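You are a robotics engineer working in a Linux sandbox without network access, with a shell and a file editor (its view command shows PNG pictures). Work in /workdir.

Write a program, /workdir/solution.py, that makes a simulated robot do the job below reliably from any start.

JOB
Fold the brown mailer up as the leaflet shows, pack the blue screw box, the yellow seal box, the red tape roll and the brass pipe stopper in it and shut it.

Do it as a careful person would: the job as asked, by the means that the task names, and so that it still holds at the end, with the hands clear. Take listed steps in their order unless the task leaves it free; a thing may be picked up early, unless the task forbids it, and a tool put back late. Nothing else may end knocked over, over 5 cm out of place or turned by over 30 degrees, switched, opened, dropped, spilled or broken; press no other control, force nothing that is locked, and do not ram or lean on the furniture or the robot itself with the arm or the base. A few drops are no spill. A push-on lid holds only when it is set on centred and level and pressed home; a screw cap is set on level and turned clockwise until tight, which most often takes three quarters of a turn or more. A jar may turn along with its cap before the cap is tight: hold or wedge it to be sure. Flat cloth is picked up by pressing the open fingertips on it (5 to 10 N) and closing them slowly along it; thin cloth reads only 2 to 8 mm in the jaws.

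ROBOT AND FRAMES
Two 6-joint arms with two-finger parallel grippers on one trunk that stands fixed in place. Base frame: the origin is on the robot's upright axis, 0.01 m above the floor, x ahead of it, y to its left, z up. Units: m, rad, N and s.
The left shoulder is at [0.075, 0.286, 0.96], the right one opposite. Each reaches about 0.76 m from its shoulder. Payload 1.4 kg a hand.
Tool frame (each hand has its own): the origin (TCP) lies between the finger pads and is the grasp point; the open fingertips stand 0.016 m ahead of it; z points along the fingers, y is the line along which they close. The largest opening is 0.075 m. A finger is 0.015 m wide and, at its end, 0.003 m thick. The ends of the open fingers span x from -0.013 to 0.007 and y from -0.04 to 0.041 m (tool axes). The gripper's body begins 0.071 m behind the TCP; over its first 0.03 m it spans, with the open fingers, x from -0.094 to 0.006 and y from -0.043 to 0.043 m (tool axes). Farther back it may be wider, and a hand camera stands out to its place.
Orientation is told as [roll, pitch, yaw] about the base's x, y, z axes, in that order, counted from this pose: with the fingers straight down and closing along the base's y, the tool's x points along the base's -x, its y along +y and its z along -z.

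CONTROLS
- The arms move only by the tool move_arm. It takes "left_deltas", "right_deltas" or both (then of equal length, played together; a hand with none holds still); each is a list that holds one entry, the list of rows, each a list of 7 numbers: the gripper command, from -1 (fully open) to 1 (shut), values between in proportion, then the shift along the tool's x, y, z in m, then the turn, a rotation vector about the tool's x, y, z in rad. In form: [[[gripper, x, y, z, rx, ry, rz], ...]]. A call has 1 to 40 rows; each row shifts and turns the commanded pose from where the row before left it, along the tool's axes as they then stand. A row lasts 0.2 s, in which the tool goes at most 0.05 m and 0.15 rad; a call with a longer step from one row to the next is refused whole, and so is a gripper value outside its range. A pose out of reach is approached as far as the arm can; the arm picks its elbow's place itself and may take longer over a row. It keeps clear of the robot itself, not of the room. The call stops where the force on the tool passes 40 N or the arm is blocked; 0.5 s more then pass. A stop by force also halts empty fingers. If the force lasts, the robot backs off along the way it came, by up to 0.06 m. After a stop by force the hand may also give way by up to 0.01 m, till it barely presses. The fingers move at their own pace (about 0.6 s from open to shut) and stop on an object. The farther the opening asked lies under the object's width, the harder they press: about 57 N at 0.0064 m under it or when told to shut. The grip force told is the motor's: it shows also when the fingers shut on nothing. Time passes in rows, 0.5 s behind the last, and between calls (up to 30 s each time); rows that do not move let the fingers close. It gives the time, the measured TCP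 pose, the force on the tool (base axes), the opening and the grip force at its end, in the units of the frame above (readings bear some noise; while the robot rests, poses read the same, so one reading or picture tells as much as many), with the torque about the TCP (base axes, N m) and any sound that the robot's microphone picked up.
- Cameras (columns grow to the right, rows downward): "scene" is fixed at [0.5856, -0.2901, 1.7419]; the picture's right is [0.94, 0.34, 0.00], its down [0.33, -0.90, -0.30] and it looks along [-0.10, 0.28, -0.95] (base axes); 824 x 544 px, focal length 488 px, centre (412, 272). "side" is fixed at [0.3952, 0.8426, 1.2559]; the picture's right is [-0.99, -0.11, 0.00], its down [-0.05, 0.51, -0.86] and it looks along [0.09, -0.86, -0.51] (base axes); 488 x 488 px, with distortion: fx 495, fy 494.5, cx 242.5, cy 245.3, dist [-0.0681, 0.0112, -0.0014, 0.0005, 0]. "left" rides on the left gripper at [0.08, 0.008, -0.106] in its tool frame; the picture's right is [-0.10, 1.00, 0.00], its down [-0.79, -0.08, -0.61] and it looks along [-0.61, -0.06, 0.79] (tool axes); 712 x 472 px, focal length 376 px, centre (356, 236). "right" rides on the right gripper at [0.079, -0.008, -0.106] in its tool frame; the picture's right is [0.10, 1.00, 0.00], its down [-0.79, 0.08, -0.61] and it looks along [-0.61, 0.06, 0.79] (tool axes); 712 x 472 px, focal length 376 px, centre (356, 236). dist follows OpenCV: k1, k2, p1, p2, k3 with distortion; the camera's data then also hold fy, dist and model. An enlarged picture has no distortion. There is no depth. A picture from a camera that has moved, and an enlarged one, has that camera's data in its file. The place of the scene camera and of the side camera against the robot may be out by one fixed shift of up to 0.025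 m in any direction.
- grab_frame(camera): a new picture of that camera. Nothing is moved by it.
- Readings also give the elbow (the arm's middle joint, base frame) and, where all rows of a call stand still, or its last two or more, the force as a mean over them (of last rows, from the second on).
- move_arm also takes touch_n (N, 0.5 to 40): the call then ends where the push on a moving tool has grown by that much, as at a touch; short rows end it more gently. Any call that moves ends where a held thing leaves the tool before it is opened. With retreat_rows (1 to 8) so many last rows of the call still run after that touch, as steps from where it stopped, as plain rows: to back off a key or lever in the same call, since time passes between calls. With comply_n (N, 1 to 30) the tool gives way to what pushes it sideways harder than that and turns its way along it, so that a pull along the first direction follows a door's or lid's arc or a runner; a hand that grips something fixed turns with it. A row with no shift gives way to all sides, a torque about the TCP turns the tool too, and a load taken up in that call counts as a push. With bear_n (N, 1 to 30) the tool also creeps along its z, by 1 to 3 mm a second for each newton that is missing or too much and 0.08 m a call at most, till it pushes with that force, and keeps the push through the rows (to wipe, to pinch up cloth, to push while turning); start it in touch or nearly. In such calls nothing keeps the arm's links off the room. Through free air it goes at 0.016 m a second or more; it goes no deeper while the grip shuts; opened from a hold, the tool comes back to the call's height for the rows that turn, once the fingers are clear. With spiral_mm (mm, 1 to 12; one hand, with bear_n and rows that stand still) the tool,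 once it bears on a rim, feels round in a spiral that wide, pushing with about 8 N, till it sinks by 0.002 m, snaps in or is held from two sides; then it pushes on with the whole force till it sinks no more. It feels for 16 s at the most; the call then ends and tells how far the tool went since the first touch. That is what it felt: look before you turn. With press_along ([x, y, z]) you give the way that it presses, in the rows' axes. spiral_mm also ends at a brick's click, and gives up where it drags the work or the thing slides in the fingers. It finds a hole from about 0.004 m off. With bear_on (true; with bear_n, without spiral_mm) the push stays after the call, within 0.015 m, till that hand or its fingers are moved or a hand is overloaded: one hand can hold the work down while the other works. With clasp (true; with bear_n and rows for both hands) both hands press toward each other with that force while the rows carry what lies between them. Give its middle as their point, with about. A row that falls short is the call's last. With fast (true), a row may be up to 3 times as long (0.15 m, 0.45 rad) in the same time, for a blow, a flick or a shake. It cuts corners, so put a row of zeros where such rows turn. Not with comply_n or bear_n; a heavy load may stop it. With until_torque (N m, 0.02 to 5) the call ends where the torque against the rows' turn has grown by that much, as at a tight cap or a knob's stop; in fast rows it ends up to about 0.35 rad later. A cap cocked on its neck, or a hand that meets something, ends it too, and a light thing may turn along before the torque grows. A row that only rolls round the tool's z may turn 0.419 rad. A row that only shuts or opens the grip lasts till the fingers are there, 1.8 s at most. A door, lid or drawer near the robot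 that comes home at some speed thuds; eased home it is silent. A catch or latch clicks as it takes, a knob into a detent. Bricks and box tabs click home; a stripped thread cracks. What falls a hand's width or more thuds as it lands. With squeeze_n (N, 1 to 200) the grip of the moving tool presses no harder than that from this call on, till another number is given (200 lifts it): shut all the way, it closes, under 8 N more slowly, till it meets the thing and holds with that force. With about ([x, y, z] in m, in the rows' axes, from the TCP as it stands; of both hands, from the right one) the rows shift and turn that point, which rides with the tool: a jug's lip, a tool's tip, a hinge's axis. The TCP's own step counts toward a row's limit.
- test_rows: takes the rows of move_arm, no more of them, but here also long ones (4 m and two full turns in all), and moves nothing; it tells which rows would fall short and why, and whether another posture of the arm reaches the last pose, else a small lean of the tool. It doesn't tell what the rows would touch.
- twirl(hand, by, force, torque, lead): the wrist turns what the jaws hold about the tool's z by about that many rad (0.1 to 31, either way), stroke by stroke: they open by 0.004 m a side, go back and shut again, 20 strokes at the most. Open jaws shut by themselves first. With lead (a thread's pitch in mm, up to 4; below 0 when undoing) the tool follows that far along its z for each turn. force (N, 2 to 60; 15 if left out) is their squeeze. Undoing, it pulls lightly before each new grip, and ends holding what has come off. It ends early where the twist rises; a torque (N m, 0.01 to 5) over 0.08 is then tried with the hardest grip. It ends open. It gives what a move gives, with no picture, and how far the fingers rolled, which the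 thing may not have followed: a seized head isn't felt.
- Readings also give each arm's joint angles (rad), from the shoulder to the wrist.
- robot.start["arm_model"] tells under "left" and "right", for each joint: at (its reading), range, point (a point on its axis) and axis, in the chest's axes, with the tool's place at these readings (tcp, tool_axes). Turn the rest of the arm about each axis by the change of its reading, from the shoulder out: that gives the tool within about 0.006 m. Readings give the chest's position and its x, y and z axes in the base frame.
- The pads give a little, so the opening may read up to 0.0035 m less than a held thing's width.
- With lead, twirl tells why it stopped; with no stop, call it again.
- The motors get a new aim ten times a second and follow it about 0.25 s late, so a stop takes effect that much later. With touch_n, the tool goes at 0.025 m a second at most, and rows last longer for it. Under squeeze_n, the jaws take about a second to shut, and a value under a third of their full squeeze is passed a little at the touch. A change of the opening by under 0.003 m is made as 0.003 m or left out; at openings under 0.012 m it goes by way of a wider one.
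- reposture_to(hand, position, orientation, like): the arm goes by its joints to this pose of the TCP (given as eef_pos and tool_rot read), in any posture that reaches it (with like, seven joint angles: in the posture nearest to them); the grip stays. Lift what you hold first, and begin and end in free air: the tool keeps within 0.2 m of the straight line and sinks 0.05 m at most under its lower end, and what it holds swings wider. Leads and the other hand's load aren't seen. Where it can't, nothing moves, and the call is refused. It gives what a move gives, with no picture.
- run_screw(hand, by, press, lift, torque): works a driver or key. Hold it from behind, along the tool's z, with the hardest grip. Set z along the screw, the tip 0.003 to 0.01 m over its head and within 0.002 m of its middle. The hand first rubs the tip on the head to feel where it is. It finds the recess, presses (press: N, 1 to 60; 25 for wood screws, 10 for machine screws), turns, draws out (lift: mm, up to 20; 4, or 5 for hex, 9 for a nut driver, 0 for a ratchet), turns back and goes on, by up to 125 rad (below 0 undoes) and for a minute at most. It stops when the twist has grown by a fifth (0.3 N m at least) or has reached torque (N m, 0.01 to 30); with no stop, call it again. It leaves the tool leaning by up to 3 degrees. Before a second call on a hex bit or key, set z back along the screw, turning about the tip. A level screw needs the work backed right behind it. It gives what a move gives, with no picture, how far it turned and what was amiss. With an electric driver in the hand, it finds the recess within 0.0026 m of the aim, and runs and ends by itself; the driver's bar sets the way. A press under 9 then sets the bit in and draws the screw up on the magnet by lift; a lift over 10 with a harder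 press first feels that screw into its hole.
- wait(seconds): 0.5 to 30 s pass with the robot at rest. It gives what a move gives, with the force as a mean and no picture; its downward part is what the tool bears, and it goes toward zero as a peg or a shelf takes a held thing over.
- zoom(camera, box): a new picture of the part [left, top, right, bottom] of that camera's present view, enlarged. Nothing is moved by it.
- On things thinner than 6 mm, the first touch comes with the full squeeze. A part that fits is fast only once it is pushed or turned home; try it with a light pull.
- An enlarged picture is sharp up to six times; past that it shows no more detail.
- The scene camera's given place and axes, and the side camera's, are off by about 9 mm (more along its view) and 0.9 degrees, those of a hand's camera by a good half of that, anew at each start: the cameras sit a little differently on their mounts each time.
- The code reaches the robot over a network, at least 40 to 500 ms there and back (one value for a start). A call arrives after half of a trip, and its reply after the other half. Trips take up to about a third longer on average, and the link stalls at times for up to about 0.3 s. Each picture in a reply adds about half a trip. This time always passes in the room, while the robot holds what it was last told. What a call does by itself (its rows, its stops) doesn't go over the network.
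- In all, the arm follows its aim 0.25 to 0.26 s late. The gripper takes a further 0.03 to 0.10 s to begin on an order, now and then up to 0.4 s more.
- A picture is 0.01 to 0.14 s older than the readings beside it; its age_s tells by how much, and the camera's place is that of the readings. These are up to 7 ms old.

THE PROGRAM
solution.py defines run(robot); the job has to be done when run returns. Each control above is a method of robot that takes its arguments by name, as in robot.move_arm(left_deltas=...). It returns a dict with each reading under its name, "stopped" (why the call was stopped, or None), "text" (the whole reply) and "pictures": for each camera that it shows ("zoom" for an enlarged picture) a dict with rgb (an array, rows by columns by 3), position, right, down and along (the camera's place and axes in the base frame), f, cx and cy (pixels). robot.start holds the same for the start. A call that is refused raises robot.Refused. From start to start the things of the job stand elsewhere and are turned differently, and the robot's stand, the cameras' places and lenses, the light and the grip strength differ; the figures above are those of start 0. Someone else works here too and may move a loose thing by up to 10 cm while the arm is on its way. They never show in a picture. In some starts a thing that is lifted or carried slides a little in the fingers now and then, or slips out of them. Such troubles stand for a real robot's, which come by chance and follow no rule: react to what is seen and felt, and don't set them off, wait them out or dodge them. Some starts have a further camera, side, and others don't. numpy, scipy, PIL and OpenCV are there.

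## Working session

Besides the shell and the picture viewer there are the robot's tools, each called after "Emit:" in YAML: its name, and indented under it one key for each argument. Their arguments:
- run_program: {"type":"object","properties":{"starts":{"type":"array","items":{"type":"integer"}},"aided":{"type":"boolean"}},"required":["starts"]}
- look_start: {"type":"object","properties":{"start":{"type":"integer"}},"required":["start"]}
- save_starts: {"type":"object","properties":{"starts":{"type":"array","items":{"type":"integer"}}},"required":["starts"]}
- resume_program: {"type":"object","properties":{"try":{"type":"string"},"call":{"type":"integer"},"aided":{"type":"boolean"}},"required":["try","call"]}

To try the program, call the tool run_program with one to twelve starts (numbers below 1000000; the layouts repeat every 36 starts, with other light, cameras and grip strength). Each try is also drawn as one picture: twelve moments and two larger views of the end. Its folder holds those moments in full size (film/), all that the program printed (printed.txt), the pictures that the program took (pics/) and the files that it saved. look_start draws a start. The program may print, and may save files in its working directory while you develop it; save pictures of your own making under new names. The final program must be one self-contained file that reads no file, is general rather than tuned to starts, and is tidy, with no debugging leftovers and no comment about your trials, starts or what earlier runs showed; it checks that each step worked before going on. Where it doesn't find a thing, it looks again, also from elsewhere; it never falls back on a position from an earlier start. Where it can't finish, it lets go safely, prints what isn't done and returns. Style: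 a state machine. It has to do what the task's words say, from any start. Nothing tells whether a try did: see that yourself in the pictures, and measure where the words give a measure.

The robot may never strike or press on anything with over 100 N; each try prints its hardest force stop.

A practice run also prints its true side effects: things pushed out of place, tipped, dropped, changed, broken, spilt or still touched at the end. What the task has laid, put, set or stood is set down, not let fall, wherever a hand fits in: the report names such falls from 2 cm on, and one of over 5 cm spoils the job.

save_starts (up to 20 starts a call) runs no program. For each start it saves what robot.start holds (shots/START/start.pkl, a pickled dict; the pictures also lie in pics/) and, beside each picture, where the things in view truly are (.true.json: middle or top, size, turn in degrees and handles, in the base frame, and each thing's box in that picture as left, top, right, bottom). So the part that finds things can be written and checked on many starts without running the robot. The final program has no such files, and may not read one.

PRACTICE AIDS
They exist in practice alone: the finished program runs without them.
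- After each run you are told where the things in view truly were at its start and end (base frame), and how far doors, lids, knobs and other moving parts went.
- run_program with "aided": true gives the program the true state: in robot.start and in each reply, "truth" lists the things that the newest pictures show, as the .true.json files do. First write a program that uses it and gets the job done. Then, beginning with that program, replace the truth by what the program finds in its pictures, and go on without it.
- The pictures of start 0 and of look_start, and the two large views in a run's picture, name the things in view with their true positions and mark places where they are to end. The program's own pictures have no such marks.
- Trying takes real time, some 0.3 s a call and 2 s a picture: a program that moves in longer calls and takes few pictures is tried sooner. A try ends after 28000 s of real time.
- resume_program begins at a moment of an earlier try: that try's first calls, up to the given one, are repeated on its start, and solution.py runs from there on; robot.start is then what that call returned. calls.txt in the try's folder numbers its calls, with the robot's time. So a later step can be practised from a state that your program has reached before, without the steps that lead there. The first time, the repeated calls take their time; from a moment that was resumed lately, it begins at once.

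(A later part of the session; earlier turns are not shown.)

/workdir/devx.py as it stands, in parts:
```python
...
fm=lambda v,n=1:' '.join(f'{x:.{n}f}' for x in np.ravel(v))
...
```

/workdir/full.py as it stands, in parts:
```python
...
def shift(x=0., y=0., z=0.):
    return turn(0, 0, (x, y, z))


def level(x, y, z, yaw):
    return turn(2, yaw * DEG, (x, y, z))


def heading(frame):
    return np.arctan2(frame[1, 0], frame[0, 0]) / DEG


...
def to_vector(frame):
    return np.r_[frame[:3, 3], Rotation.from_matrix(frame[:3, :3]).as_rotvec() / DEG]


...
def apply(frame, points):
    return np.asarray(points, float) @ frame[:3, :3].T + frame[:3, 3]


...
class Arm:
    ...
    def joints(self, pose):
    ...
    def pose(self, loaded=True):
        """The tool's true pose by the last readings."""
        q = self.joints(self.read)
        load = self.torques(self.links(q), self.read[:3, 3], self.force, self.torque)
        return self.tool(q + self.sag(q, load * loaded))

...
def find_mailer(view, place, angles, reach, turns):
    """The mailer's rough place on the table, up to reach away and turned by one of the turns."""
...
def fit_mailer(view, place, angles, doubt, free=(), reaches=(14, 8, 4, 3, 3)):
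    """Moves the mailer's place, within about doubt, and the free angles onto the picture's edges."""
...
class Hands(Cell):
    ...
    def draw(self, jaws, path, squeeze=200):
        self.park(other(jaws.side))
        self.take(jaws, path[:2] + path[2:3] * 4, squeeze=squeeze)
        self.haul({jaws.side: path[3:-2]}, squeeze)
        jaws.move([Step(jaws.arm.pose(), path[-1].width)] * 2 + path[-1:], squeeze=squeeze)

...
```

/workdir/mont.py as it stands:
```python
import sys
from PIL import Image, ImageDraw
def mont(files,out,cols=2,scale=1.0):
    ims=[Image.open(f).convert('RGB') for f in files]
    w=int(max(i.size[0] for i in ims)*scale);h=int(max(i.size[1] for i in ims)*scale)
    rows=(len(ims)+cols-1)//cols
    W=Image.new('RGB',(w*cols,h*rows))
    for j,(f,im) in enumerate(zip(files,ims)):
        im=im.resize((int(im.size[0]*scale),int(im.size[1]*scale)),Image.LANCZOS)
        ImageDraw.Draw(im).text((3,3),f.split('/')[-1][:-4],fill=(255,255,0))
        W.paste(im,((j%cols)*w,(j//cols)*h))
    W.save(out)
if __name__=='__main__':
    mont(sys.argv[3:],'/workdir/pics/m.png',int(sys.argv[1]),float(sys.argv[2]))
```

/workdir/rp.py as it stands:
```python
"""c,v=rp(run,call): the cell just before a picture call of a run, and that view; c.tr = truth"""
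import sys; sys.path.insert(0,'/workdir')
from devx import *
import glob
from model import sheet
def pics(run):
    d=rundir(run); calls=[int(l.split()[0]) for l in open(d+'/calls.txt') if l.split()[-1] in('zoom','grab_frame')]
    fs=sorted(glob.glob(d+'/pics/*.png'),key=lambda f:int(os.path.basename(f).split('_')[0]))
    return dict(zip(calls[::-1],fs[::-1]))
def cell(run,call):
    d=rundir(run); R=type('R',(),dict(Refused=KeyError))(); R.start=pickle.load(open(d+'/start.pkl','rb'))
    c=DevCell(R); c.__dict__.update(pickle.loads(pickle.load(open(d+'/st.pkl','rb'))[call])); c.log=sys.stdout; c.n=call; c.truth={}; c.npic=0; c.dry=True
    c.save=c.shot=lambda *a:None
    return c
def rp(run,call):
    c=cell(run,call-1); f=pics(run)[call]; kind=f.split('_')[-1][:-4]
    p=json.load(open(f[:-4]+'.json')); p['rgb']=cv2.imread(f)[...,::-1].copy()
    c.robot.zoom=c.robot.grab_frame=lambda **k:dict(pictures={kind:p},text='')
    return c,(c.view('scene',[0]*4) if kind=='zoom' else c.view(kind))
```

Emit:
run_program:
  starts: [48,53,39,41]
  aided: true

```text
start 48: the program ran to its end; ended at 1478 s after 478 calls; force stops 0; side effects: none; picture: runs/093_start48/film.png
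truly, at the start (base frame, m): brown mailer middle [0.326, 0.052, 0.76], turned -19.0 degrees; blue screw box middle [0.638, -0.144, 0.77], turned 78.0 degrees; brown mailer inside top [0.327, 0.056, 0.761], turned -19.0 degrees; yellow seal box middle [0.566, -0.188, 0.77], turned 78.0 degrees; red tape roll middle [0.683, -0.223, 0.77], turned 74.0 degrees; brass pipe stopper middle [0.711, -0.154, 0.772], turned 74.0 degrees; brown mailer back wall middle [0.354, 0.137, 0.76], turned to -0.0 degrees (shut 90.0, open 0.0); brown mailer left back ear middle [0.245, 0.172, 0.76], turned to 0.0 degrees (shut 90.0, open 0.0); brown mailer left outer wall middle [0.206, 0.093, 0.76], turned to -0.0 degrees (shut 90.0, open 0.0); brown mailer lid middle [0.383, 0.219, 0.76], turned to -0.0 degrees (shut 90.0, open 0.0); brown mailer right front ear middle [0.406, -0.068, 0.76], turned to -0.0 degrees (shut 90.0, open 0.0); brown mailer right back ear middle [0.463, 0.098, 0.76], turned to 0.0 degrees (shut 90.0, open 0.0); brown mailer front wall middle [0.297, -0.032, 0.76], turned to 0.0 degrees (shut 90.0, open 0.0); brown mailer left lid wing middle [0.282, 0.254, 0.76], turned to 0.0 degrees (shut 90.0, open 0.0); brown mailer left wall top middle [0.172, 0.105, 0.76], turned to 0.0 degrees (shut 90.0, open 0.0); brown mailer right outer wall middle [0.445, 0.012, 0.76], turned to -0.0 degrees (shut 90.0, open 0.0)
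truly, at the end (base frame, m): brown mailer middle [0.362, 0.046, 0.76], turned -98.0 degrees; blue screw box middle [0.39, 0.09, 0.769], turned -6.0 degrees; brown mailer inside top [0.366, 0.045, 0.761], turned -98.0 degrees; yellow seal box middle [0.382, 0.003, 0.769], turned -7.0 degrees; red tape roll middle [0.336, 0.05, 0.769], turned 24.0 degrees; brass pipe stopper middle [0.401, 0.045, 0.771], turned 46.0 degrees; brown mailer left front ear middle [0.342, 0.139, 0.791], turned to 89.5 degrees (shut 90.0, open 0.0); brown mailer left wall top middle [0.374, 0.135, 0.825], turned to 88.3 degrees (shut 90.0, open 0.0); brown mailer left outer wall middle [0.374, 0.138, 0.793], turned to 89.6 degrees (shut 90.0, open 0.0); brown mailer left inner wall middle [0.373, 0.131, 0.793], turned to 91.0 degrees (shut 90.0, open 0.0); brown mailer left lid wing middle [0.373, 0.121, 0.799], turned to 103.2 degrees (shut 90.0, open 0.0); brown mailer left back ear middle [0.404, 0.131, 0.79], turned to 89.5 degrees (shut 90.0, open 0.0); brown mailer front wall middle [0.305, 0.053, 0.792], turned to 89.4 degrees (shut 90.0, open 0.0); brown mailer tuck flap middle [0.308, 0.053, 0.791], turned to 88.2 degrees (shut 90.0, open 0.0); brown mailer lid middle [0.362, 0.046, 0.822], turned to 91.4 degrees (shut 90.0, open 0.0); brown mailer right wall top middle [0.349, -0.044, 0.825], turned to 86.8 degrees (shut 90.0, open 0.0)
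truly, parts that move: brown mailer back wall turns from 90 (shut) to 0 (open) degrees: -0 at the start, -0.2 to 91 on the way, 91 at the end; brown mailer left back ear turns from 90 (shut) to 0 (open) degrees: 0 at the start, 0 to 165.6 on the way, 89.5 at the end; brown mailer left outer wall turns from 90 (shut) to 0 (open) degrees: -0 at the start, -0.1 to 90.4 on the way, 89.6 at the end; brown mailer lid turns from 90 (shut) to 0 (open) degrees: -0 at the start, -1.3 to 91.4 on the way, 91.4 at the end; brown mailer right front ear turns from 90 (shut) to 0 (open) degrees: -0 at the start, -25.3 to 159.7 on the way, 89.5 at the end; brown mailer right back ear turns from 90 (shut) to 0 (open) degrees: 0 at the start, 0 to 166.6 on the way, 89.5 at the end; brown mailer front wall turns from 90 (shut) to 0 (open) degrees: 0 at the start, 0 to 147.1 on the way, 89.4 at the end; brown mailer left lid wing turns from 90 (shut) to 0 (open) degrees: 0 at the start, 0 to 172 on the way, 103.2 at the end
The mailer is folded, packed and shut.

start 53: the program ran to its end; ended at 1482 s after 479 calls; force stops 1, the hardest at 41 N; side effects: none; picture: runs/093_start53/film.png
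truly, at the start (base frame, m): brown mailer middle [0.4, 0.046, 0.744], turned -78.0 degrees; blue screw box middle [0.754, -0.18, 0.755], turned -16.0 degrees; brown mailer inside top [0.404, 0.047, 0.746], turned -78.0 degrees; yellow seal box middle [0.715, -0.106, 0.755], turned -16.0 degrees; red tape roll middle [0.672, -0.22, 0.755], turned -20.0 degrees; brass pipe stopper middle [0.739, -0.252, 0.757], turned -20.0 degrees; brown mailer front wall middle [0.313, 0.027, 0.744], turned to 0.0 degrees (shut 90.0, open 0.0); brown mailer left front ear middle [0.29, 0.14, 0.744], turned to -0.0 degrees (shut 90.0, open 0.0); brown mailer right front ear middle [0.338, -0.085, 0.744], turned to -0.0 degrees (shut 90.0, open 0.0); brown mailer left outer wall middle [0.373, 0.169, 0.744], turned to -0.0 degrees (shut 90.0, open 0.0); brown mailer left wall top middle [0.366, 0.204, 0.744], turned to 0.0 degrees (shut 90.0, open 0.0); brown mailer right outer wall middle [0.426, -0.077, 0.744], turned to -0.0 degrees (shut 90.0, open 0.0); brown mailer left inner wall middle [0.358, 0.239, 0.744], turned to 0.0 degrees (shut 90.0, open 0.0); brown mailer right inner wall middle [0.441, -0.147, 0.744], turned to 0.0 degrees (shut 90.0, open 0.0); brown mailer right wall top middle [0.434, -0.112, 0.744], turned to 0.0 degrees (shut 90.0, open 0.0); brown mailer back wall middle [0.487, 0.065, 0.744], turned to -0.0 degrees (shut 90.0, open 0.0)
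truly, at the end (base frame, m): brown mailer middle [0.359, 0.054, 0.744], turned -97.0 degrees; blue screw box middle [0.386, 0.097, 0.754], turned -6.0 degrees; brown mailer inside top [0.363, 0.053, 0.746], turned -97.0 degrees; yellow seal box middle [0.39, 0.015, 0.754], turned -97.0 degrees; red tape roll middle [0.331, 0.019, 0.754], turned 22.0 degrees; brass pipe stopper middle [0.329, 0.104, 0.756], turned -6.0 degrees; brown mailer left front ear middle [0.338, 0.147, 0.776], turned to 89.5 degrees (shut 90.0, open 0.0); brown mailer left wall top middle [0.37, 0.143, 0.809], turned to 89.6 degrees (shut 90.0, open 0.0); brown mailer left outer wall middle [0.37, 0.146, 0.777], turned to 89.6 degrees (shut 90.0, open 0.0); brown mailer left inner wall middle [0.369, 0.139, 0.777], turned to 89.8 degrees (shut 90.0, open 0.0); brown mailer left lid wing middle [0.369, 0.129, 0.784], turned to 103.2 degrees (shut 90.0, open 0.0); brown mailer left back ear middle [0.4, 0.139, 0.775], turned to 89.5 degrees (shut 90.0, open 0.0); brown mailer front wall middle [0.302, 0.061, 0.777], turned to 89.2 degrees (shut 90.0, open 0.0); brown mailer tuck flap middle [0.305, 0.06, 0.776], turned to 88.3 degrees (shut 90.0, open 0.0); brown mailer right wall top middle [0.348, -0.036, 0.81], turned to 86.6 degrees (shut 90.0, open 0.0)
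truly, parts that move: brown mailer front wall turns from 90 (shut) to 0 (open) degrees: 0 at the start, 0 to 147 on the way, 89.2 at the end; brown mailer left front ear turns from 90 (shut) to 0 (open) degrees: -0 at the start, -24.8 to 159.9 on the way, 89.5 at the end; brown mailer right front ear turns from 90 (shut) to 0 (open) degrees: -0 at the start, -24.8 to 159.1 on the way, 89.5 at the end; brown mailer left outer wall turns from 90 (shut) to 0 (open) degrees: -0 at the start, -0.1 to 90.4 on the way, 89.6 at the end; brown mailer left wall top turns from 90 (shut) to 0 (open) degrees: 0 at the start, -3.6 to 90.9 on the way, 89.6 at the end; brown mailer right outer wall turns from 90 (shut) to 0 (open) degrees: -0 at the start, -0.8 to 90.4 on the way, 89.6 at the end; brown mailer left inner wall turns from 90 (shut) to 0 (open) degrees: 0 at the start, 0 to 130.9 on the way, 89.8 at the end; brown mailer right inner wall turns from 90 (shut) to 0 (open) degrees: 0 at the start, 0 to 140 on the way, 92.8 at the end
Setback in centre_blank: stopped in row 2 (left hand): the force on the tool passed its limit at 41 N (the readings are from after the stop); the commanded pose is now the measured one
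The mailer is folded, packed and shut.

start 39: the program ran to its end; ended at 176 s after 65 calls; force stops 0; side effects: none; picture: runs/093_start39/film.png
truly, at the start (base frame, m): brown mailer middle [0.297, 0.175, 0.756], turned -25.0 degrees; blue screw box middle [0.579, -0.061, 0.766], turned 146.0 degrees; brown mailer inside top [0.298, 0.178, 0.757], turned -25.0 degrees; yellow seal box middle [0.594, -0.144, 0.766], turned 146.0 degrees; red tape roll middle [0.67, -0.048, 0.766], turned 142.0 degrees; brass pipe stopper middle [0.616, 0.003, 0.768], turned 142.0 degrees; brown mailer front wall middle [0.259, 0.095, 0.756], turned to 0.0 degrees (shut 90.0, open 0.0); brown mailer right front ear middle [0.363, 0.046, 0.756], turned to -0.0 degrees (shut 90.0, open 0.0); brown mailer right outer wall middle [0.411, 0.121, 0.756], turned to -0.0 degrees (shut 90.0, open 0.0); brown mailer back wall middle [0.335, 0.255, 0.756], turned to -0.0 degrees (shut 90.0, open 0.0); brown mailer right wall top middle [0.443, 0.106, 0.756], turned to 0.0 degrees (shut 90.0, open 0.0); brown mailer right back ear middle [0.438, 0.205, 0.756], turned to 0.0 degrees (shut 90.0, open 0.0); brown mailer left front ear middle [0.155, 0.145, 0.756], turned to -0.0 degrees (shut 90.0, open 0.0); brown mailer left outer wall middle [0.183, 0.229, 0.756], turned to -0.0 degrees (shut 90.0, open 0.0); brown mailer right inner wall middle [0.475, 0.091, 0.756], turned to 0.0 degrees (shut 90.0, open 0.0); brown mailer left back ear middle [0.23, 0.303, 0.756], turned to 0.0 degrees (shut 90.0, open 0.0)
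truly, at the end (base frame, m): brown mailer middle [0.297, 0.175, 0.756], turned -25.0 degrees; blue screw box middle [0.579, -0.061, 0.766], turned 146.0 degrees; brown mailer inside top [0.298, 0.178, 0.757], turned -25.0 degrees; yellow seal box middle [0.594, -0.144, 0.766], turned 146.0 degrees; red tape roll middle [0.67, -0.048, 0.766], turned 142.0 degrees; brass pipe stopper middle [0.616, 0.003, 0.768], turned 142.0 degrees; brown mailer left lid wing middle [0.276, 0.38, 0.756], turned to 0.0 degrees (shut 90.0, open 0.0); brown mailer left back ear middle [0.23, 0.303, 0.756], turned to 0.0 degrees (shut 90.0, open 0.0); brown mailer left inner wall middle [0.119, 0.259, 0.756], turned to 0.0 degrees (shut 90.0, open 0.0); brown mailer left wall top middle [0.15, 0.244, 0.756], turned to 0.0 degrees (shut 90.0, open 0.0); brown mailer left outer wall middle [0.183, 0.229, 0.756], turned to -0.0 degrees (shut 90.0, open 0.0); brown mailer lid middle [0.372, 0.334, 0.756], turned to -0.0 degrees (shut 90.0, open 0.0); brown mailer back wall middle [0.335, 0.255, 0.756], turned to -0.0 degrees (shut 90.0, open 0.0); brown mailer tuck flap middle [0.408, 0.41, 0.756], turned to -0.0 degrees (shut 90.0, open 0.0); brown mailer left front ear middle [0.155, 0.145, 0.756], turned to -0.0 degrees (shut 90.0, open 0.0); brown mailer front wall middle [0.259, 0.095, 0.756], turned to 0.0 degrees (shut 90.0, open 0.0)
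truly, parts that move: brown mailer front wall turns from 90 (shut) to 0 (open) degrees: 0 at the start, 0 to 0 on the way, 0 at the end; brown mailer right front ear turns from 90 (shut) to 0 (open) degrees: -0 at the start, -0 to -0 on the way, -0 at the end; brown mailer right outer wall turns from 90 (shut) to 0 (open) degrees: -0 at the start, -0 to -0 on the way, -0 at the end; brown mailer back wall turns from 90 (shut) to 0 (open) degrees: -0 at the start, -0 to -0 on the way, -0 at the end; brown mailer right wall top turns from 90 (shut) to 0 (open) degrees: 0 at the start, 0 to 0 on the way, 0 at the end; brown mailer right back ear turns from 90 (shut) to 0 (open) degrees: 0 at the start, 0 to 0 on the way, 0 at the end; brown mailer left front ear turns from 90 (shut) to 0 (open) degrees: -0 at the start, -0 to -0 on the way, -0 at the end; brown mailer left outer wall turns from 90 (shut) to 0 (open) degrees: -0 at the start, -0 to -0 on the way, -0 at the end
Setback in find_blank: the blank was moved, or the hands saw too little of it
Setback in find_blank: the blank was moved, or the hands saw too little of it
Setback in find_blank: the blank was moved, or the hands saw too little of it

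start 41: the program ran to its end; ended at 336 s after 135 calls; force stops 0; side effects: none; picture: runs/093_start41/film.png
truly, at the start (base frame, m): brown mailer middle [0.301, 0.061, 0.758], turned -64.0 degrees; blue screw box middle [0.519, -0.175, 0.768], turned 111.0 degrees; brown mailer inside top [0.304, 0.062, 0.759], turned -64.0 degrees; yellow seal box middle [0.482, -0.25, 0.768], turned 111.0 degrees; red tape roll middle [0.6, -0.217, 0.768], turned 107.0 degrees; brass pipe stopper middle [0.586, -0.144, 0.77], turned 107.0 degrees; brown mailer front wall middle [0.222, 0.021, 0.758], turned to 0.0 degrees (shut 90.0, open 0.0); brown mailer left front ear middle [0.171, 0.124, 0.758], turned to -0.0 degrees (shut 90.0, open 0.0); brown mailer left outer wall middle [0.245, 0.173, 0.758], turned to -0.0 degrees (shut 90.0, open 0.0); brown mailer back wall middle [0.381, 0.1, 0.758], turned to -0.0 degrees (shut 90.0, open 0.0); brown mailer right front ear middle [0.274, -0.081, 0.758], turned to -0.0 degrees (shut 90.0, open 0.0); brown mailer right outer wall middle [0.357, -0.052, 0.758], turned to -0.0 degrees (shut 90.0, open 0.0); brown mailer left wall top middle [0.229, 0.205, 0.758], turned to 0.0 degrees (shut 90.0, open 0.0); brown mailer left back ear middle [0.328, 0.203, 0.758], turned to 0.0 degrees (shut 90.0, open 0.0); brown mailer right back ear middle [0.431, -0.003, 0.758], turned to 0.0 degrees (shut 90.0, open 0.0); brown mailer right wall top middle [0.373, -0.084, 0.758], turned to 0.0 degrees (shut 90.0, open 0.0)
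truly, at the end (base frame, m): brown mailer middle [0.334, 0.094, 0.758], turned -54.0 degrees; blue screw box middle [0.519, -0.175, 0.768], turned 111.0 degrees; brown mailer inside top [0.337, 0.096, 0.76], turned -54.0 degrees; yellow seal box middle [0.482, -0.25, 0.768], turned 111.0 degrees; red tape roll middle [0.6, -0.217, 0.768], turned 107.0 degrees; brass pipe stopper middle [0.586, -0.144, 0.77], turned 107.0 degrees; brown mailer left inner wall middle [0.231, 0.234, 0.79], turned to 71.1 degrees (shut 90.0, open 0.0); brown mailer left wall top middle [0.238, 0.224, 0.759], turned to 1.3 degrees (shut 90.0, open 0.0); brown mailer left outer wall middle [0.259, 0.195, 0.758], turned to 0.7 degrees (shut 90.0, open 0.0); brown mailer left back ear middle [0.336, 0.238, 0.758], turned to 0.1 degrees (shut 90.0, open 0.0); brown mailer left front ear middle [0.195, 0.134, 0.759], turned to 0.0 degrees (shut 90.0, open 0.0); brown mailer left lid wing middle [0.413, 0.284, 0.758], turned to 0.0 degrees (shut 90.0, open 0.0); brown mailer back wall middle [0.406, 0.147, 0.758], turned to -0.0 degrees (shut 90.0, open 0.0); brown mailer front wall middle [0.263, 0.041, 0.759], turned to 1.1 degrees (shut 90.0, open 0.0); brown mailer lid middle [0.476, 0.198, 0.758], turned to 0.0 degrees (shut 90.0, open 0.0); brown mailer tuck flap middle [0.544, 0.248, 0.758], turned to 0.0 degrees (shut 90.0, open 0.0)
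truly, parts that move: brown mailer front wall turns from 90 (shut) to 0 (open) degrees: 0 at the start, 0 to 1.1 on the way, 1.1 at the end; brown mailer left front ear turns from 90 (shut) to 0 (open) degrees: -0 at the start, -0 to -0 on the way, 0 at the end; brown mailer left outer wall turns from 90 (shut) to 0 (open) degrees: -0 at the start, -0.1 to 0.7 on the way, 0.7 at the end; brown mailer back wall turns from 90 (shut) to 0 (open) degrees: -0 at the start, -0.1 to -0 on the way, -0 at the end; brown mailer right front ear turns from 90 (shut) to 0 (open) degrees: -0 at the start, -0 to -0 on the way, 0 at the end; brown mailer right outer wall turns from 90 (shut) to 0 (open) degrees: -0 at the start, -0 to -0 on the way, 0 at the end; brown mailer left wall top turns from 90 (shut) to 0 (open) degrees: 0 at the start, 0 to 9.2 on the way, 1.3 at the end; brown mailer left back ear turns from 90 (shut) to 0 (open) degrees: 0 at the start, 0 to 0.1 on the way, 0.1 at the end
Setback in lift_edges: a pose was out of reach
Setback in lift_edges: a pose was out of reach
Setback in lift_edges: the blank is not where it was
```

```bash
cd /workdir; cp -r src src_v11; cat runs/093_start48/log.txt | grep -v "travel err" | grep -v "^V" | sed -E 's/np.float64//g; s/ (blue|yellow|red|brass):[^a-z]*//g' | cut -c1-150; for n in 39 41; do echo "#### $n"; cut -c1-150 runs/093_start$n/log.txt | grep -v "travel err" | awk '!/^V/ || NR<8 || NR>32' | head -50; done
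```

```text
== 0 find_blank
survey [3, 3] 0.1 322 59 761 -17 0.2 0.2 0.3 | 0.6 0.7 0.4 |
== 23 centre_blank
bring 323 59 -17 -> 375 110 -50 1.00
slide 1 0.27 (array([-60., 175.]), 0) (array([ 55., -90.]), -15)
 lag 15 -1 1 18
 lag -1 0 2 9
 lag -3 -0 3 10
slide 1 0.30 (array([-60., 175.]), -15) (array([195.,   0.]), -15)
 lag 49 -5 -6 -13
 lag 1 1 -1 4
 lag -1 3 1 5
== 53 calibrate_arms
survey [8, 8] 0.0 375 105 760 -49 0.4 0.5 0.3 | 0.7 0.8 0.9 |
choose left -1 0 0 0 0 ease 0.67
choose right 1 0 0 0 0 ease 0.18
== 102 lift_edges
choose left 1 20 -165 0 0 ease 0.25
choose right -1 20 165 0 0 ease 0.57
choose left 1 -30 -90 80 0 ease 0.17
choose left 1 10 90 80 0 ease 0.23
choose left -1 0 -30 -56 0 ease 0.26
== 164 stand_flaps
choose left 1 -21 -90 80 0 ease 0.19
S23 c173 bent fw25 lbe166 liw23 rbe21 @21 -0 -0 y-0 t0
choose right -1 35 90 80 0 ease 0.50
S26 c184 bent fw25 lbe99 rbe167 riw24 @-1 -1 -0 y-2 t0
choose left -1 42 55 -56 0 ease 0.07
S29 c195 bent fw147 lbe99 lfe-25 rbe100 rfe-25 riw23 @7 5 -0 y-2 t0
choose left -1 14 -30 -56 0 ease 0.25
S32 c206 bent fw147 lbe99 lfe-25 liw23 rbe100 rfe-25 @8 3 -1 y-1 t0
== 208 crease_back_wall
choose left -1 -39 -90 80 0 ease 0.12
== 218 turn_front_ears
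bring 378 110 -48 -> 425 100 -84 1.00
tow 1 left 0 0.50
 lag -3 0
tow 1 left 0 0.58
 lag -2 0
choose left 1 -90 -90 -58 23 ease 0.20 | -1 40 125 5
S39 c240 swung lfe159 rbe99 rfe-12 riw23 @7 5 -1 y-1 t0
choose right -1 100 90 -58 23 ease 0.23 | -1 -20 -125 5
S42 c255 swung lfe95 liw23 rbe99 rfe160 @7 4 -1 y-1 t0
== 261 lock_right_wall
choose left -1 -39 -90 80 0 ease 0.21 | -1 45 93 30 | -1 30 165 0
S47 c273 raised lfe95 riw10 row83 rwt-4 @7 5 -0 y-1 t1
  c277 STOP stopped in row 40 (right hand): the held thing left the tool; the commanded pose is now the measured one
S48 c280 roll lfe94 riw124 rwt52 @4 3 -1 y-1 t0
  c284 heard click, click
S49 c287 press [-11.4 -69.6  63.9] [ -1.9  -1.1 -26.6] lfe94 @4 2 -1 y-1 t0
== 291 lock_left_wall
choose right -1 39 93 10 0 ease 0.31 | 1 -45 -93 30 | 1 -30 -165 0
S51 c303 raised liw9 low82 lwt-4 riw92 @5 3 2 y0 t1
  c308 STOP stopped in row 3 (left hand): the held thing left the tool; the commanded pose is now the measured one
S52 c311 roll liw123 lwt53 riw92 @5 5 -0 y0 t0
S53 c318 press [-4.6 57.6 68.5] [ -3.8  -0.3 -26.7] liw106 lwt70 riw92 @5 5 -0 y0 t0
S54 c324 press [-5.2 57.2 69. ] [ -1.9   1.1 -25.7] liw109 lwt70 riw92 @6 5 -0 y-1 t0
  c327 heard click, click
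S55 c330 press [-6.1 56.9 68.9] [ -1.8   2.7 -23.2] riw92 @6 5 -0 y0 t0
== 334 bring_tray
tray 634 -162 -> 514 -130 right 0 0.28
 lag -7 -1
 lag -2 -1
== 353 pack_goods
grip blue screw box right 38 32 56 31.1 d -2 -4 0
S58 c365 set [-44.  23.   0.] 2  @8 6 -1 y-1 t0
grip yellow seal box right 38 36 52 34.7 d -0 -4 0
S60 c378 set [42. 25.  0.] 3 riw92 rwt87 @8 5 -1 y-1 t0yellow:41 28 9/2/0
grip red tape roll right 22 47 47 47.1 d -2 -4 0
S62 c391 set [  0.  -22.5   0. ] 3 riw92 rwt87 @7 5 -0 y-1 t0yellow:41 28 9/2/0
grip brass pipe stopper right 38 26 26 19.3 d -1 -5 0
S64 c404 set [ 0. 38.  0.] 7 riw92 rwt87 @7 5 -0 y-1 t0yellow:41 28 9/2/0brass:-2 41 11/-35/0
== 404 return_tray
tray 514 -130 -> 634 -162 right 0 0.28
 lag 4 -3
 lag -5 -2
 lag -2 2
== 414 fold_right_wing
choose right 1 -54 82 57 108 ease 0.12 | -1 20 -55 -56
S66 c420 sweep rlw172 rwt87 @7 1 -0 y-2 t0yellow:40 29 9/2/0brass:-3 41 11/-34/0
== 424 fold_tuck
choose left -1 -38 -45 57 175 ease 0.22 | 1 -20 55 -56
S68 c434 tuck l2 riw92 rlw102 rwt87 tf74 @8 3 -0 y-1 t0yellow:40 28 9/2/0brass:-3 41 11/-35/0
== 440 shut_box
bring 418 100 -81 -> 360 50 -98 0.25
tow 1 left 0 0.47
 lag -0 -0
choose left -1 48 -82 57 108 ease 0.25 | 1 -20 55 -56 | -1 44 25 57
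S72 c452 sweep llw172 riw92 rwt87 tf42 @4 2 -0 y-0 t0yellow:40 28 9/1/0brass:-4 40 11/-36/0
tuck -1 44 0.31
S73 c460 V llw172 lwt88 l4 rlw102 rwt87 tf115 @4 3 2 y1 t2yellow:41 27 8/1/2brass:-3 40 10/-37/2
  c463 STOP stopped in row 12 (right hand): the held thing left the tool; the commanded pose is now the measured one
S74 c465 lower [ 4.4 -0.2  2.6] llw103 lwt88 l53 riw92 rlw102 rwt87 tf113 @3 5 -0 y1 t0yellow:40 27 9/1/0brass:-4 40 11/-36/0
S75 c467 lower lwt88 l91 riw92 rlw102 rwt87 tf88 @7 4 -0 y-0 t0yellow:40 26 9/1/0brass:-4 39 11/-36/0
== 468 seat_lid
choose left -1 0 0 -30 65 ease 0.33
S77 c475 home [ 0.6  1.4 -1.9] [  0.7  -0.7 -17.1] llw103 lwt88 l91 rlw102 rwt87 tf88 @5 6 -1 y-1 t0yellow:40 26 9/1/0brass:-4 39 11/-36/0
#### 39
== 0 find_blank
V0 c4 0.91/448 d 0 -6 17 -0 | 
V1 c22 0.89/439 d 0 -4 9 -0 | 
survey [3, 0] 0.1 296 180 757 -25 0.3 0.4 0.0 | 0.0 0.0 0.0 |
!! 22 the blank was moved, or the hands saw too little of it
   at find_blank survey
S2 c23 failed  @22 -7 -1 y0 t0
== 23 find_blank
survey [3, 0] 0.1 295 181 756 -25 0.3 0.3 0.1 | 0.0 0.0 0.0 |
!! 43 the blank was moved, or the hands saw too little of it
   at find_blank survey
S5 c44 failed  @22 -8 -0 y-0 t0
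== 44 find_blank
survey [3, 0] 0.0 295 181 757 -25 0.3 0.2 0.3 | 0.0 0.0 0.0 |
!! 64 the blank was moved, or the hands saw too little of it
   at find_blank survey
S8 c65 failed  @22 -7 -1 y-0 t0
#### 41
== 0 find_blank
V0 c4 0.92/493 d -4 1 9 1 | 
V1 c20 0.92/501 d 1 1 1 2 | 
survey [3, 3] 0.1 306 71 759 -61 0.5 0.5 0.5 | 0.5 0.4 0.6 |
== 23 centre_blank
V2 c24 0.94/491 d -0 0 0 0 | 
bring 306 71 -61 -> 325 94 -50 1.00
slide 1 0.31 (array([-60., 175.]), -15) (array([195.,   0.]), -15)
 lag -4 14 38 25
 lag -2 -4 16 8
 lag 2 -9 8 4
== 38 calibrate_arms
survey [6, 6] 0.1 332 94 759 -52 0.5 0.2 0.5 | 0.4 0.9 0.5 |
choose left 1 0 0 0 0 ease 0.54
choose right 1 0 0 0 0 ease 0.27
== 79 lift_edges
choose left 1 30 -165 0 0 ease 0.13
choose left 1 30 -165 0 0 ease 0.18
  c102 STOP stopped (left hand): the arm was blocked; the commanded pose is now the measured one
  c103 !! left hand out of reach, approached as far as the arm can: row 18 (row 18: joint 4 at its end (1 is at the shoulder); short by 0.011 m and 0.
!! 103 a pose was out of reach
   at lift_edges stand lift _told move move move send send
S11 c104 failed liw21 @8 -9 1 y-2 t0
  lee 0.00 -0.11 -0.24 room 24.0 q -6 17 114 102 84 29
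== 106 lift_edges
V12 c107 0.84/461 d 4 0 1 0 | liw21
choose left 1 30 -165 0 0 ease 0.18
V13 c109 0.50/69 d -3 -1 -1 -1 | liw21
  c115 STOP stopped (left hand): the arm was blocked; the commanded pose is now the measured one
  c116 !! left hand out of reach, approached as far as the arm can: row 13 (row 13: joint 4 at its end (1 is at the shoulder); short by 0.003 m and 0.
!! 116 a pose was out of reach
   at lift_edges stand lift _told move move move send send
S14 c117 failed liw31 @1 -11 0 y-1 t0
  lee -0.00 -0.09 -0.21 room 11.9 q 0 23 116 100 92 39
== 119 lift_edges
V15 c120 0.84/458 d -2 -1 1 0 | liw31
choose left 1 30 -165 0 0 ease 0.18
V16 c122 0.51/69 d -3 -1 -1 -1 | liw31
V17 c130 0.54/97 d 4 11 -1 4 liw=-1/1 | liw71
V18 c132 0.82/446 d 3 -1 3 0 | liw71
choose left 1 30 -165 0 0 ease 0.18
V19 c134 0.46/62 d -3 -1 -1 -1 | liw71
!! 134 the blank is not where it was
   at lift_edges stand lift
S20 c135 failed liw71 @4 -10 -1 y-2 t0
```

View /workdir/runs/093_start48/film.png

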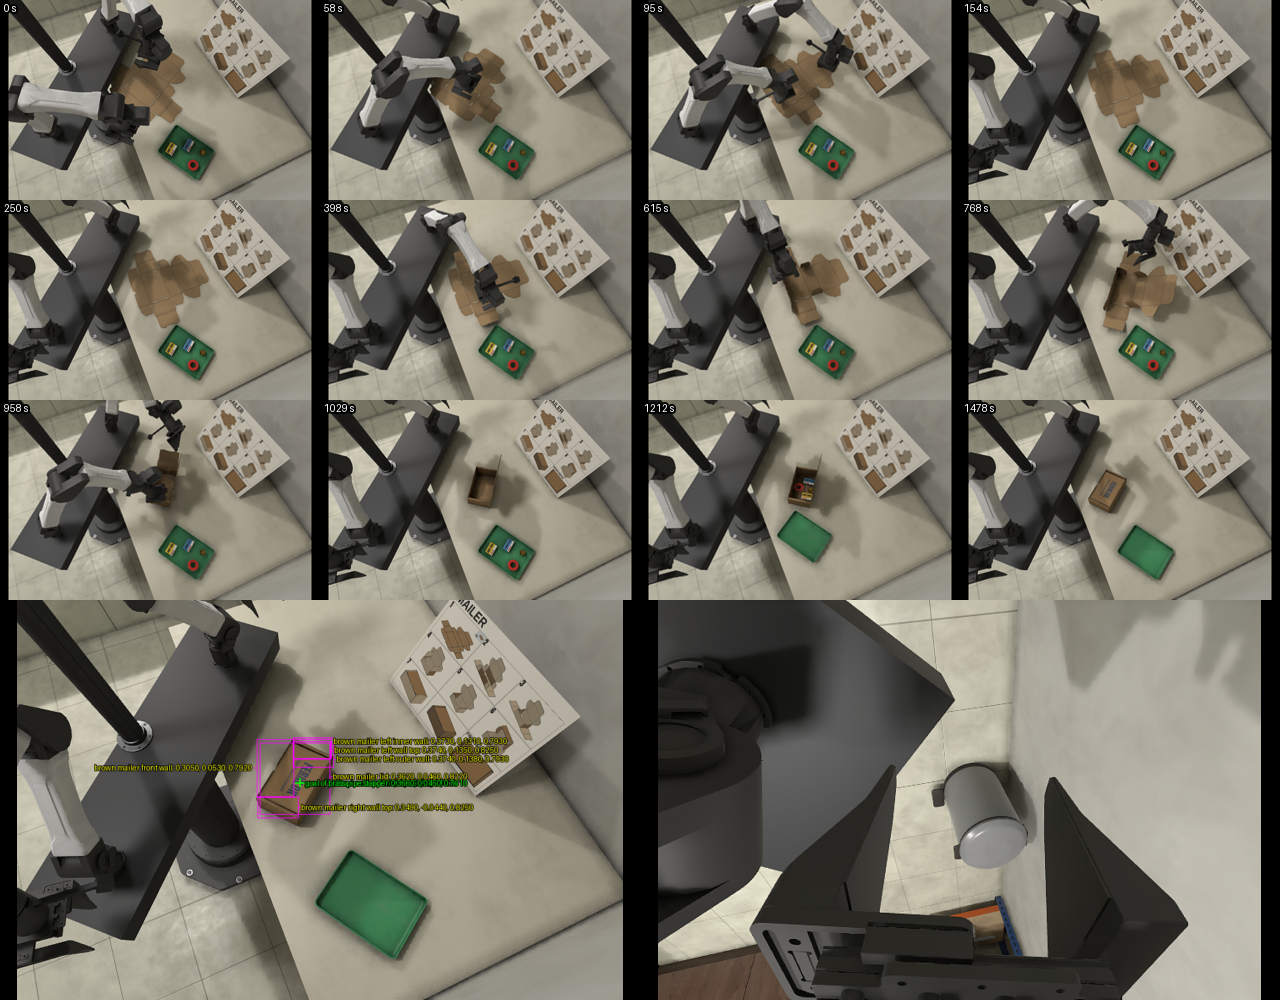

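```bash
cd /workdir && cat stt.py; grep -B3 -A8 "STOP.*force" runs/093_start53/log.txt | cut -c1-140; sed -n 90,104p runs/093_start41/calls.txt | tr '\n' ';'; python3 - <<'E'
from rp import *
for k in range(94,104):
    c=cell('93/41',k); a=c.arms['left']; print(k,fm(a.joints(a.order)/DEG,0),'|',fm(a.joints(a.read)/DEG,0),'|',fm(apply(inv(c.place)@a.pose(),a.tip),0),fm(a.force,0),fm(a.width))
P=pics('93/39'); import os; ks=sorted(P)[:10]; print(ks); os.system('python3 mont.py 4 0.55 '+' '.join(P[k] for k in ks[:8]))
E
```

```text
"""python3 stt.py RUN call... : tips, force of both hands in the mailer frame"""
import sys,glob,pickle
from devx import *
st=pickle.load(open(glob.glob(f'runs/{int(sys.argv[1]):03d}_*')[0]+'/st.pkl','rb'))
for n in map(int,sys.argv[2:]):
    d=pickle.loads(st[n]); P=inv(d['place'])
    print(n,*[f"{h[0]}: tip {fm(apply(P@a.pose(),a.tip))} z {fm((P@a.pose())[:3,2],2)} y {fm((P@a.pose())[:3,1],2)} w{a.width:.1f} F {fm(P[:3,:3]@a.force,0)} |" for h,a in d['arms'].items()])
slide 1 0.33 (array([-130.,    0.]), 15) (array([195.,   0.]), -15)
 lag -25 -0 11 20
 lag -13 2 9 11
  c47 STOP stopped in row 2 (left hand): the force on the tool passed its limit at 41 N (the readings are from after the 
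!! 47 stopped in row 2 (left hand): the force on the tool passed its limit at 41 N (the readings are from after the stop); the commanded pos
   at centre_blank bring slide haul move move send send
S4 c49 failed  @-17 -4 -0 y7 t0
  c54 travel err -1.1 -0.7 0.9 -0.7 -1.2 -0.0
  c55 travel err -0.3 -6.2 23.2 1.3 1.8 0.4
== 55 centre_blank
V5 c56 0.98/552 d -18 -3 0 5 | 
bring 373 115 -52 -> 375 110 -50 1.00
90 242.8 s move_arm;91 242.9 s grab_frame;92 247.0 s move_arm;93 247.1 s zoom;94 251.3 s move_arm;95 251.4 s grab_frame;96 253.2 s move_arm;97 255.4 s move_arm;98 257.2 s move_arm;99 258.0 s move_arm;100 259.4 s move_arm;101 262.6 s move_arm;102 263.3 s wait;103 267.5 s move_arm;104 267.6 s zoom;94 -6 24 125 59 76 27 | -5 24 125 59 76 28 | -195 -1 62 0 1 -1 74.8
95 -6 24 125 59 76 27 | -5 24 125 59 76 28 | -192 -2 64 0 1 -1 74.8
96 -7 34 128 46 75 24 | -7 34 128 46 75 24 | -194 -2 8 -1 -1 1 74.8
97 -7 35 128 40 78 25 | -7 35 128 45 76 26 | -195 -1 3 5 -0 15 74.4
98 -7 36 128 30 85 26 | -7 35 128 44 76 27 | -194 -3 4 3 -3 28 74.5
99 -8 35 128 30 85 26 | -7 34 128 43 76 27 | -194 -1 4 6 -4 28 74.1
100 -7 35 127 31 84 26 | -7 34 128 44 76 27 | -195 -2 4 -2 0 20 70.2
101 10 51 103 53 96 65 | 10 51 103 75 94 60 | -184 -2 29 -0 1 29 65.1
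102 10 51 103 53 96 65 | 10 51 103 77 93 59 | -184 -3 30 -0 -0 0 59.8
103 -4 32 113 88 82 30 | -4 32 113 88 82 30 | -218 -21 133 0 -0 -0 75.0
[3, 4, 6, 8, 10, 13, 15, 17, 19, 21]
```

View /workdir/pics/m.png

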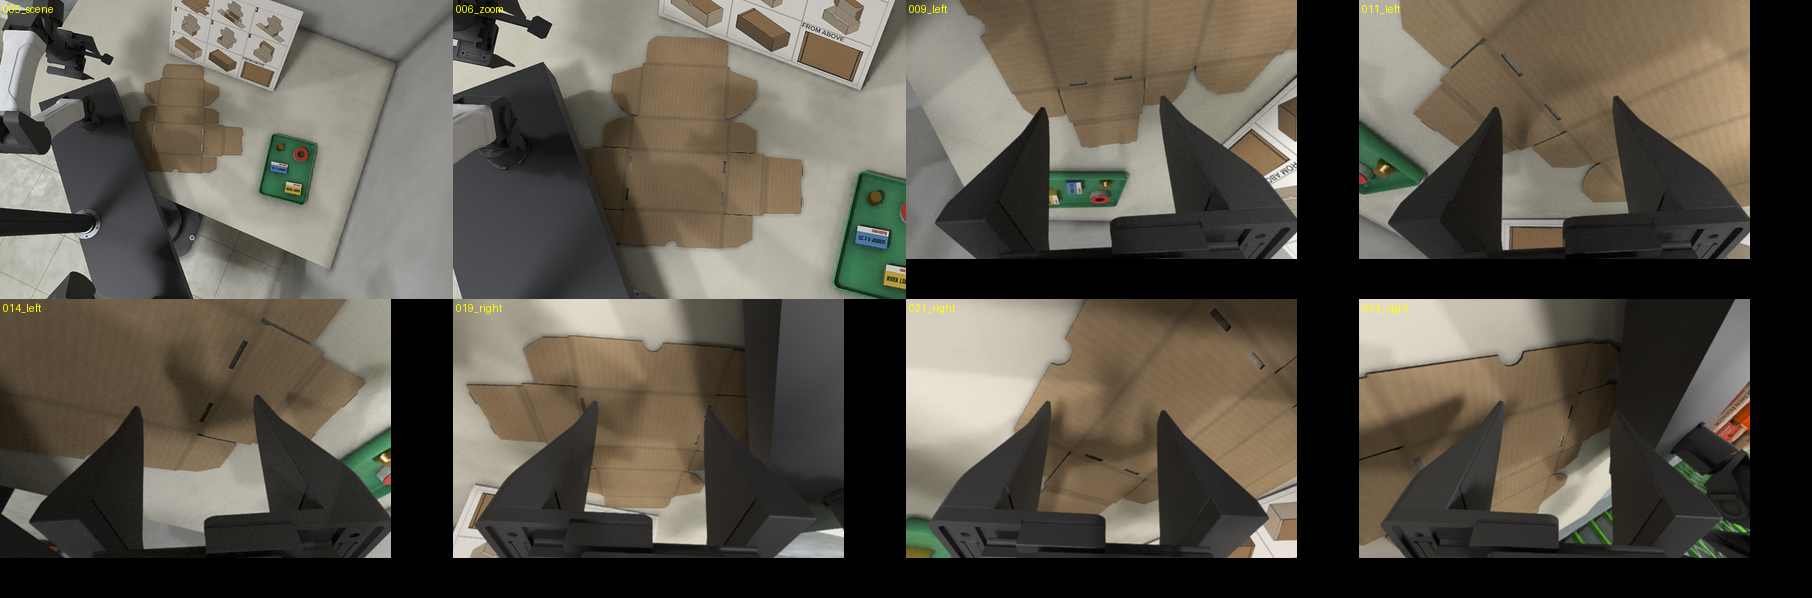

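```bash
cd /workdir && sed -n 62,215p src/40_vision.py
```

```text
        for pixel, depth, radius in zip(*self.project(centres), radii):
            if depth > radius + 20:
                cv2.circle(self.seen, pixel.astype(int).tolist(), int(self.focal[0] * (radius + 14) / depth), 0, -1)

    def hide_hand(self, tool, width):
        blade = [(7, -1, 17), (-6, -1, 17), (7, 4, 17), (-6, 4, 17),
                 (7, -1, -66), (-80, -1, -66), (7, 26, -66), (-80, 26, -66)]
        body = list(product((9, -99), (-max(44, width / 2 + 26), max(44, width / 2 + 26)), (-63, -110)))
        for corners in [(np.array(blade) + [0, width / 2, 0]) * [1, k, 1] for k in (1, -1)] + [body]:
            hull = cv2.convexHull(self.project(apply(tool, corners))[0].astype(np.int32))
            cv2.fillPoly(self.seen, [hull], 0)
            cv2.polylines(self.seen, [hull], True, 0, 9)


def find_apex(view, near):
    """The pixel of the fingertip that points up the picture near this one."""
    left, top = int(near[0]) - 36, int(near[1]) - 36
    patch = cv2.GaussianBlur(view.rgb[top:top + 84, left:left + 72, 0].astype(np.float32), (0, 0), .6)
    patch = cv2.resize(patch, None, fx=4, fy=4, interpolation=cv2.INTER_CUBIC)
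    dark, bright = np.percentile(patch[-40:], 10), np.median(patch[:120])
    limit = dark + .4 * (bright - dark)
    for _ in range(3):
        labels, _ = ndimage.label(cv2.morphologyEx((patch < limit).astype(np.uint8), cv2.MORPH_OPEN,
                                                   cv2.getStructuringElement(cv2.MORPH_ELLIPSE, (13, 13))))
        counts = np.bincount(labels[-1], minlength=2)[1:]
        rows, columns = np.nonzero(labels == counts.argmax() + 1)
        if not counts.any() or rows.min() < 8:
            return None
        end = rows.min()
        crown = columns[rows < end + 14]
        middle = int(crown.mean())
        dark = np.median(patch[rows, columns][rows < end + 50])
        bright = np.median(patch[max(0, end - 24):end - 6, max(0, middle - 24):middle + 24])
        limit = (dark + bright) / 2
    if bright < 1.5 * dark or np.ptp(crown) > 44:
        return None
    return np.array([left + (crown.mean() + .5) / 4, top + np.sort(rows)[12] / 4])


def find_camera_place(view, mount):
    """Where on the tool the hand's camera sits, by the tips of the open fingers."""
    tips = np.array([(6, -OPEN / 2 - 1.5, 15.5), (6, OPEN / 2 + 1.5, 15.5)])
    pixels = [find_apex(view, near) for near in view.project(tips, mount)[0]]
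    if any(pixel is None for pixel in pixels):
        return None
    rays = view.rays(pixels) @ view.pose[:3, :3] @ mount[:3, :3].T
    lengths = np.linalg.lstsq(np.c_[-rays[0], rays[1]], tips[1] - tips[0], rcond=None)[0]
    return (tips - rays * lengths[:, None]).mean(0)


class Rims:
    """The rims of the mailer that a view should show: outlines, and cut edges in front of card."""

    def __init__(self, view, place, angles, only=None):
        frames, eye = place @ panel_frames(angles), view.pose[:3, 3]
        index = np.flatnonzero(np.isin(EDGE_PANEL, only)) if only else np.arange(len(EDGE_PANEL))
        own = frames[EDGE_PANEL[index]]
        middle, face = carried(own, EDGE_POINT[index]), own[:, :3, 2]
        out = carried(own, EDGE_OUT[index]) - own[:, :3, 3]
        raised = middle[:, 2] > place[2, 3] + 6
        bare = EDGE_CUT[index] & raised & (dot(out, unit(eye - middle)) > .3)
        lift = np.sign(dot(face, eye - middle)) * CARD / 2 * ~bare
        points = middle + face * lift[:, None]
        pixel, depth = view.project(points)
        normal = unit((view.project(points + cross(face, out))[0] - pixel)[:, ::-1] * [-1, 1])
        normal *= np.sign(dot(normal, view.project(points + out)[0] - pixel))[:, None]
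        shown = (depth > 30) & (view.sample(view.seen, pixel) > .9) & (first_hit(frames, eye, points) > 1 - 5 / depth)
        beside = normal * np.clip(2 * view.focal[0] / np.maximum(depth, 1), 2, 5)[:, None]
        outer, inner = (np.isfinite(first_hit(frames, eye, eye + view.rays(pixel + k * beside))) for k in (1, -2))
        outline = inner & ~outer
        keep = shown & (outline | bare)
        self.panel, self.flat = EDGE_PANEL[index][keep], (EDGE_POINT[index] + lift[:, None] * Z)[keep]
        self.pixel, self.normal, self.outline, self.depth = pixel[keep], normal[keep], outline[keep], depth[keep]

    def search(self, view, reach):
        """For each rim point how many pixels outward the picture shows it, and how clearly."""
        blur = max(1., reach / 10)
        steps = np.arange(-reach - 3 * blur - 4, reach + 3 * blur + 4.1, .5)
        line = self.pixel[:, None] + self.normal[:, None] * steps[:, None]
        beside = 1.5 * self.normal[:, None, ::-1] * [-1, 1]

        def profile(image, sigma, order=0):
            values = sum(view.sample(image, line + k * beside) for k in (-1, 0, 1)) / 3
            return ndimage.gaussian_filter1d(values, 2 * sigma, 1, order) * (5 * sigma) ** order
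        step = np.clip(-profile(view.card, blur + 1, 1), 0, 1)
        sharp = -profile(view.brown, blur, 1) / np.maximum(profile(view.brown, blur).max(1, keepdims=True), 8)
        groove = profile(view.light, max(blur, 2), 2) * profile(view.card, 5) * .8
        score = np.where(self.outline[:, None], np.minimum(3 * step, 1) * sharp, groove)
        score *= (profile(view.seen, blur + 1) > .97) * (abs(steps) <= reach)
        rows, best = np.arange(len(score)), (score * (1 - .4 * (steps / reach) ** 2)).argmax(1)
        before, peak, after = (score[rows, best + k] for k in (-1, 0, 1))
        fine = np.clip(.25 * (before - after) / np.minimum(before - 2 * peak + after, -1e-6), -.5, .5)
        return steps[best] + fine, peak * (before > 0) * (after > 0)


def find_mailer(view, place, angles, reach, turns):
    """The mailer's rough place on the table, up to reach away and turned by one of the turns."""
    cell, half = 3, 120
    span = np.arange(-half - reach // cell, half + reach // cell + 1) * cell
    ground = apply(place, np.stack([*np.meshgrid(span, span), np.zeros((len(span),) * 2)], -1))
    pixels, depth = view.project(ground)
    shown = (np.clip(4 * view.sample(view.card, pixels) - 2, -1, 1) * view.sample(view.seen, pixels) * (depth > 30))
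    inner = ground[reach // cell:, reach // cell:][:2 * half + 1, :2 * half + 1]
    shape = np.isfinite(first_hit(place @ panel_frames(angles), view.pose[:3, 3], inner.reshape(-1, 3)))
    shape = shape.reshape(inner.shape[:2]).astype(np.float32)
    found = []
    for angle in turns:
        turned = cv2.warpAffine(shape, cv2.getRotationMatrix2D((half, half), -float(angle), 1), shape.shape)
        scores = cv2.matchTemplate(shown.astype(np.float32), turned, cv2.TM_CCORR)
        away = span[half:len(span) - half]
        scores -= .5 * np.hypot(*np.meshgrid(away, away)) + abs(angle)
        row, column = np.unravel_index(scores.argmax(), scores.shape)
        found.append((scores.max(), away[column], away[row], 0, angle))
    return place @ level(*max(found)[1:])


def find_angle(view, place, angles, name, choices):
    """Of the choices, the fold angle at which the picture shows most of the rims that move with it."""
    scores = []
    for angle in choices:
        rims = Rims(view, place, {**angles, name: angle}, family(name))
        scores.append((np.minimum(rims.search(view, 5)[1], .6) - .15).sum() if len(rims.panel) else 0)
    return choices[np.argmax(scores)], max(scores)


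@dataclass
class Fit:
    place: np.ndarray
    angles: dict
    matched: np.ndarray     # rim points of each panel that the picture shows where they should be
    share: float            # of all rim points that it should show


def fit_mailer(view, place, angles, doubt, free=(), reaches=(14, 8, 4, 3, 3)):
    """Moves the mailer's place, within about doubt, and the free angles onto the picture's edges."""
    def state(v):
        return place @ from_vector(v), {**angles, **{n: angles.get(n, 0) + d for n, d in zip(loose, v[6:])}}
    loose = {**{name: 1.5 for name, angle in angles.items() if abs(angle) > 5}, **dict.fromkeys(free, 10)}
    spread = np.r_[doubt, list(loose.values())]
    v = np.zeros(len(spread))
    for reach in reaches:
        rims = Rims(view, *state(v))
        if len(rims.panel) < 10:
            return Fit(place, angles, np.zeros(len(NAMES)), 0)
        offset, clarity = rims.search(view, reach)
        target = rims.pixel + rims.normal * offset[:, None]
        weight = (clarity > .25) * np.where(rims.outline, 1, .5)

        def misses(v):
            moved, folds = state(v)
            points = carried((moved @ panel_frames(folds))[rims.panel], rims.flat)
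            return np.r_[dot(view.project(points)[0] - target, rims.normal) * weight, 2 * v / spread]

        def loss(squares):
```

```bash
cd /workdir && python3 - <<'E'
from rp import *
ims=[]
for k in (13,15,17):
    c,v=rp('93/39',k); flat=level(*c.place[:3,3],heading(c.place))
    fits=[fit_mailer(v,find_mailer(v,shift(z=r)@flat,{},75,range(-12,13,2)),{},(20,20,20,4,4,4),(),(30,20,14,8,4,3,3)) for r in (-25,0,25)]
    print(k,[(round(f.share,2),int(f.matched.sum()),fm(to_vector(inv(flat)@f.place),0)) for f in fits])
    f=max(fits,key=lambda f:f.share); ims+=[draw(v,f.place,{})[...,::-1],cv2.cvtColor((v.card*255).astype(np.uint8),cv2.COLOR_GRAY2BGR)]
cv2.imwrite('pics/m.png',cv2.resize(np.hstack([np.vstack(ims[i:i+2]) for i in (0,2,4)]),None,fx=.55,fy=.55))
E
```

```text
13 [(np.float64(0.47), 163, '2 14 -1 6 -3 -0'), (np.float64(0.61), 194, '-6 6 9 3 -2 -0'), (np.float64(0.61), 193, '-6 6 10 3 -2 -0')]
15 [(np.float64(0.09), 18, '17 16 -6 -2 1 10'), (np.float64(0.21), 42, '17 16 -12 5 1 9'), (np.float64(0.35), 45, '-45 3 13 1 -2 -0')]
17 [(np.float64(0.67), 196, '-5 -2 2 2 -2 -0'), (np.float64(0.67), 195, '-5 -2 2 2 -2 -0'), (np.float64(0.67), 196, '-5 -2 3 2 -2 -0')]
```

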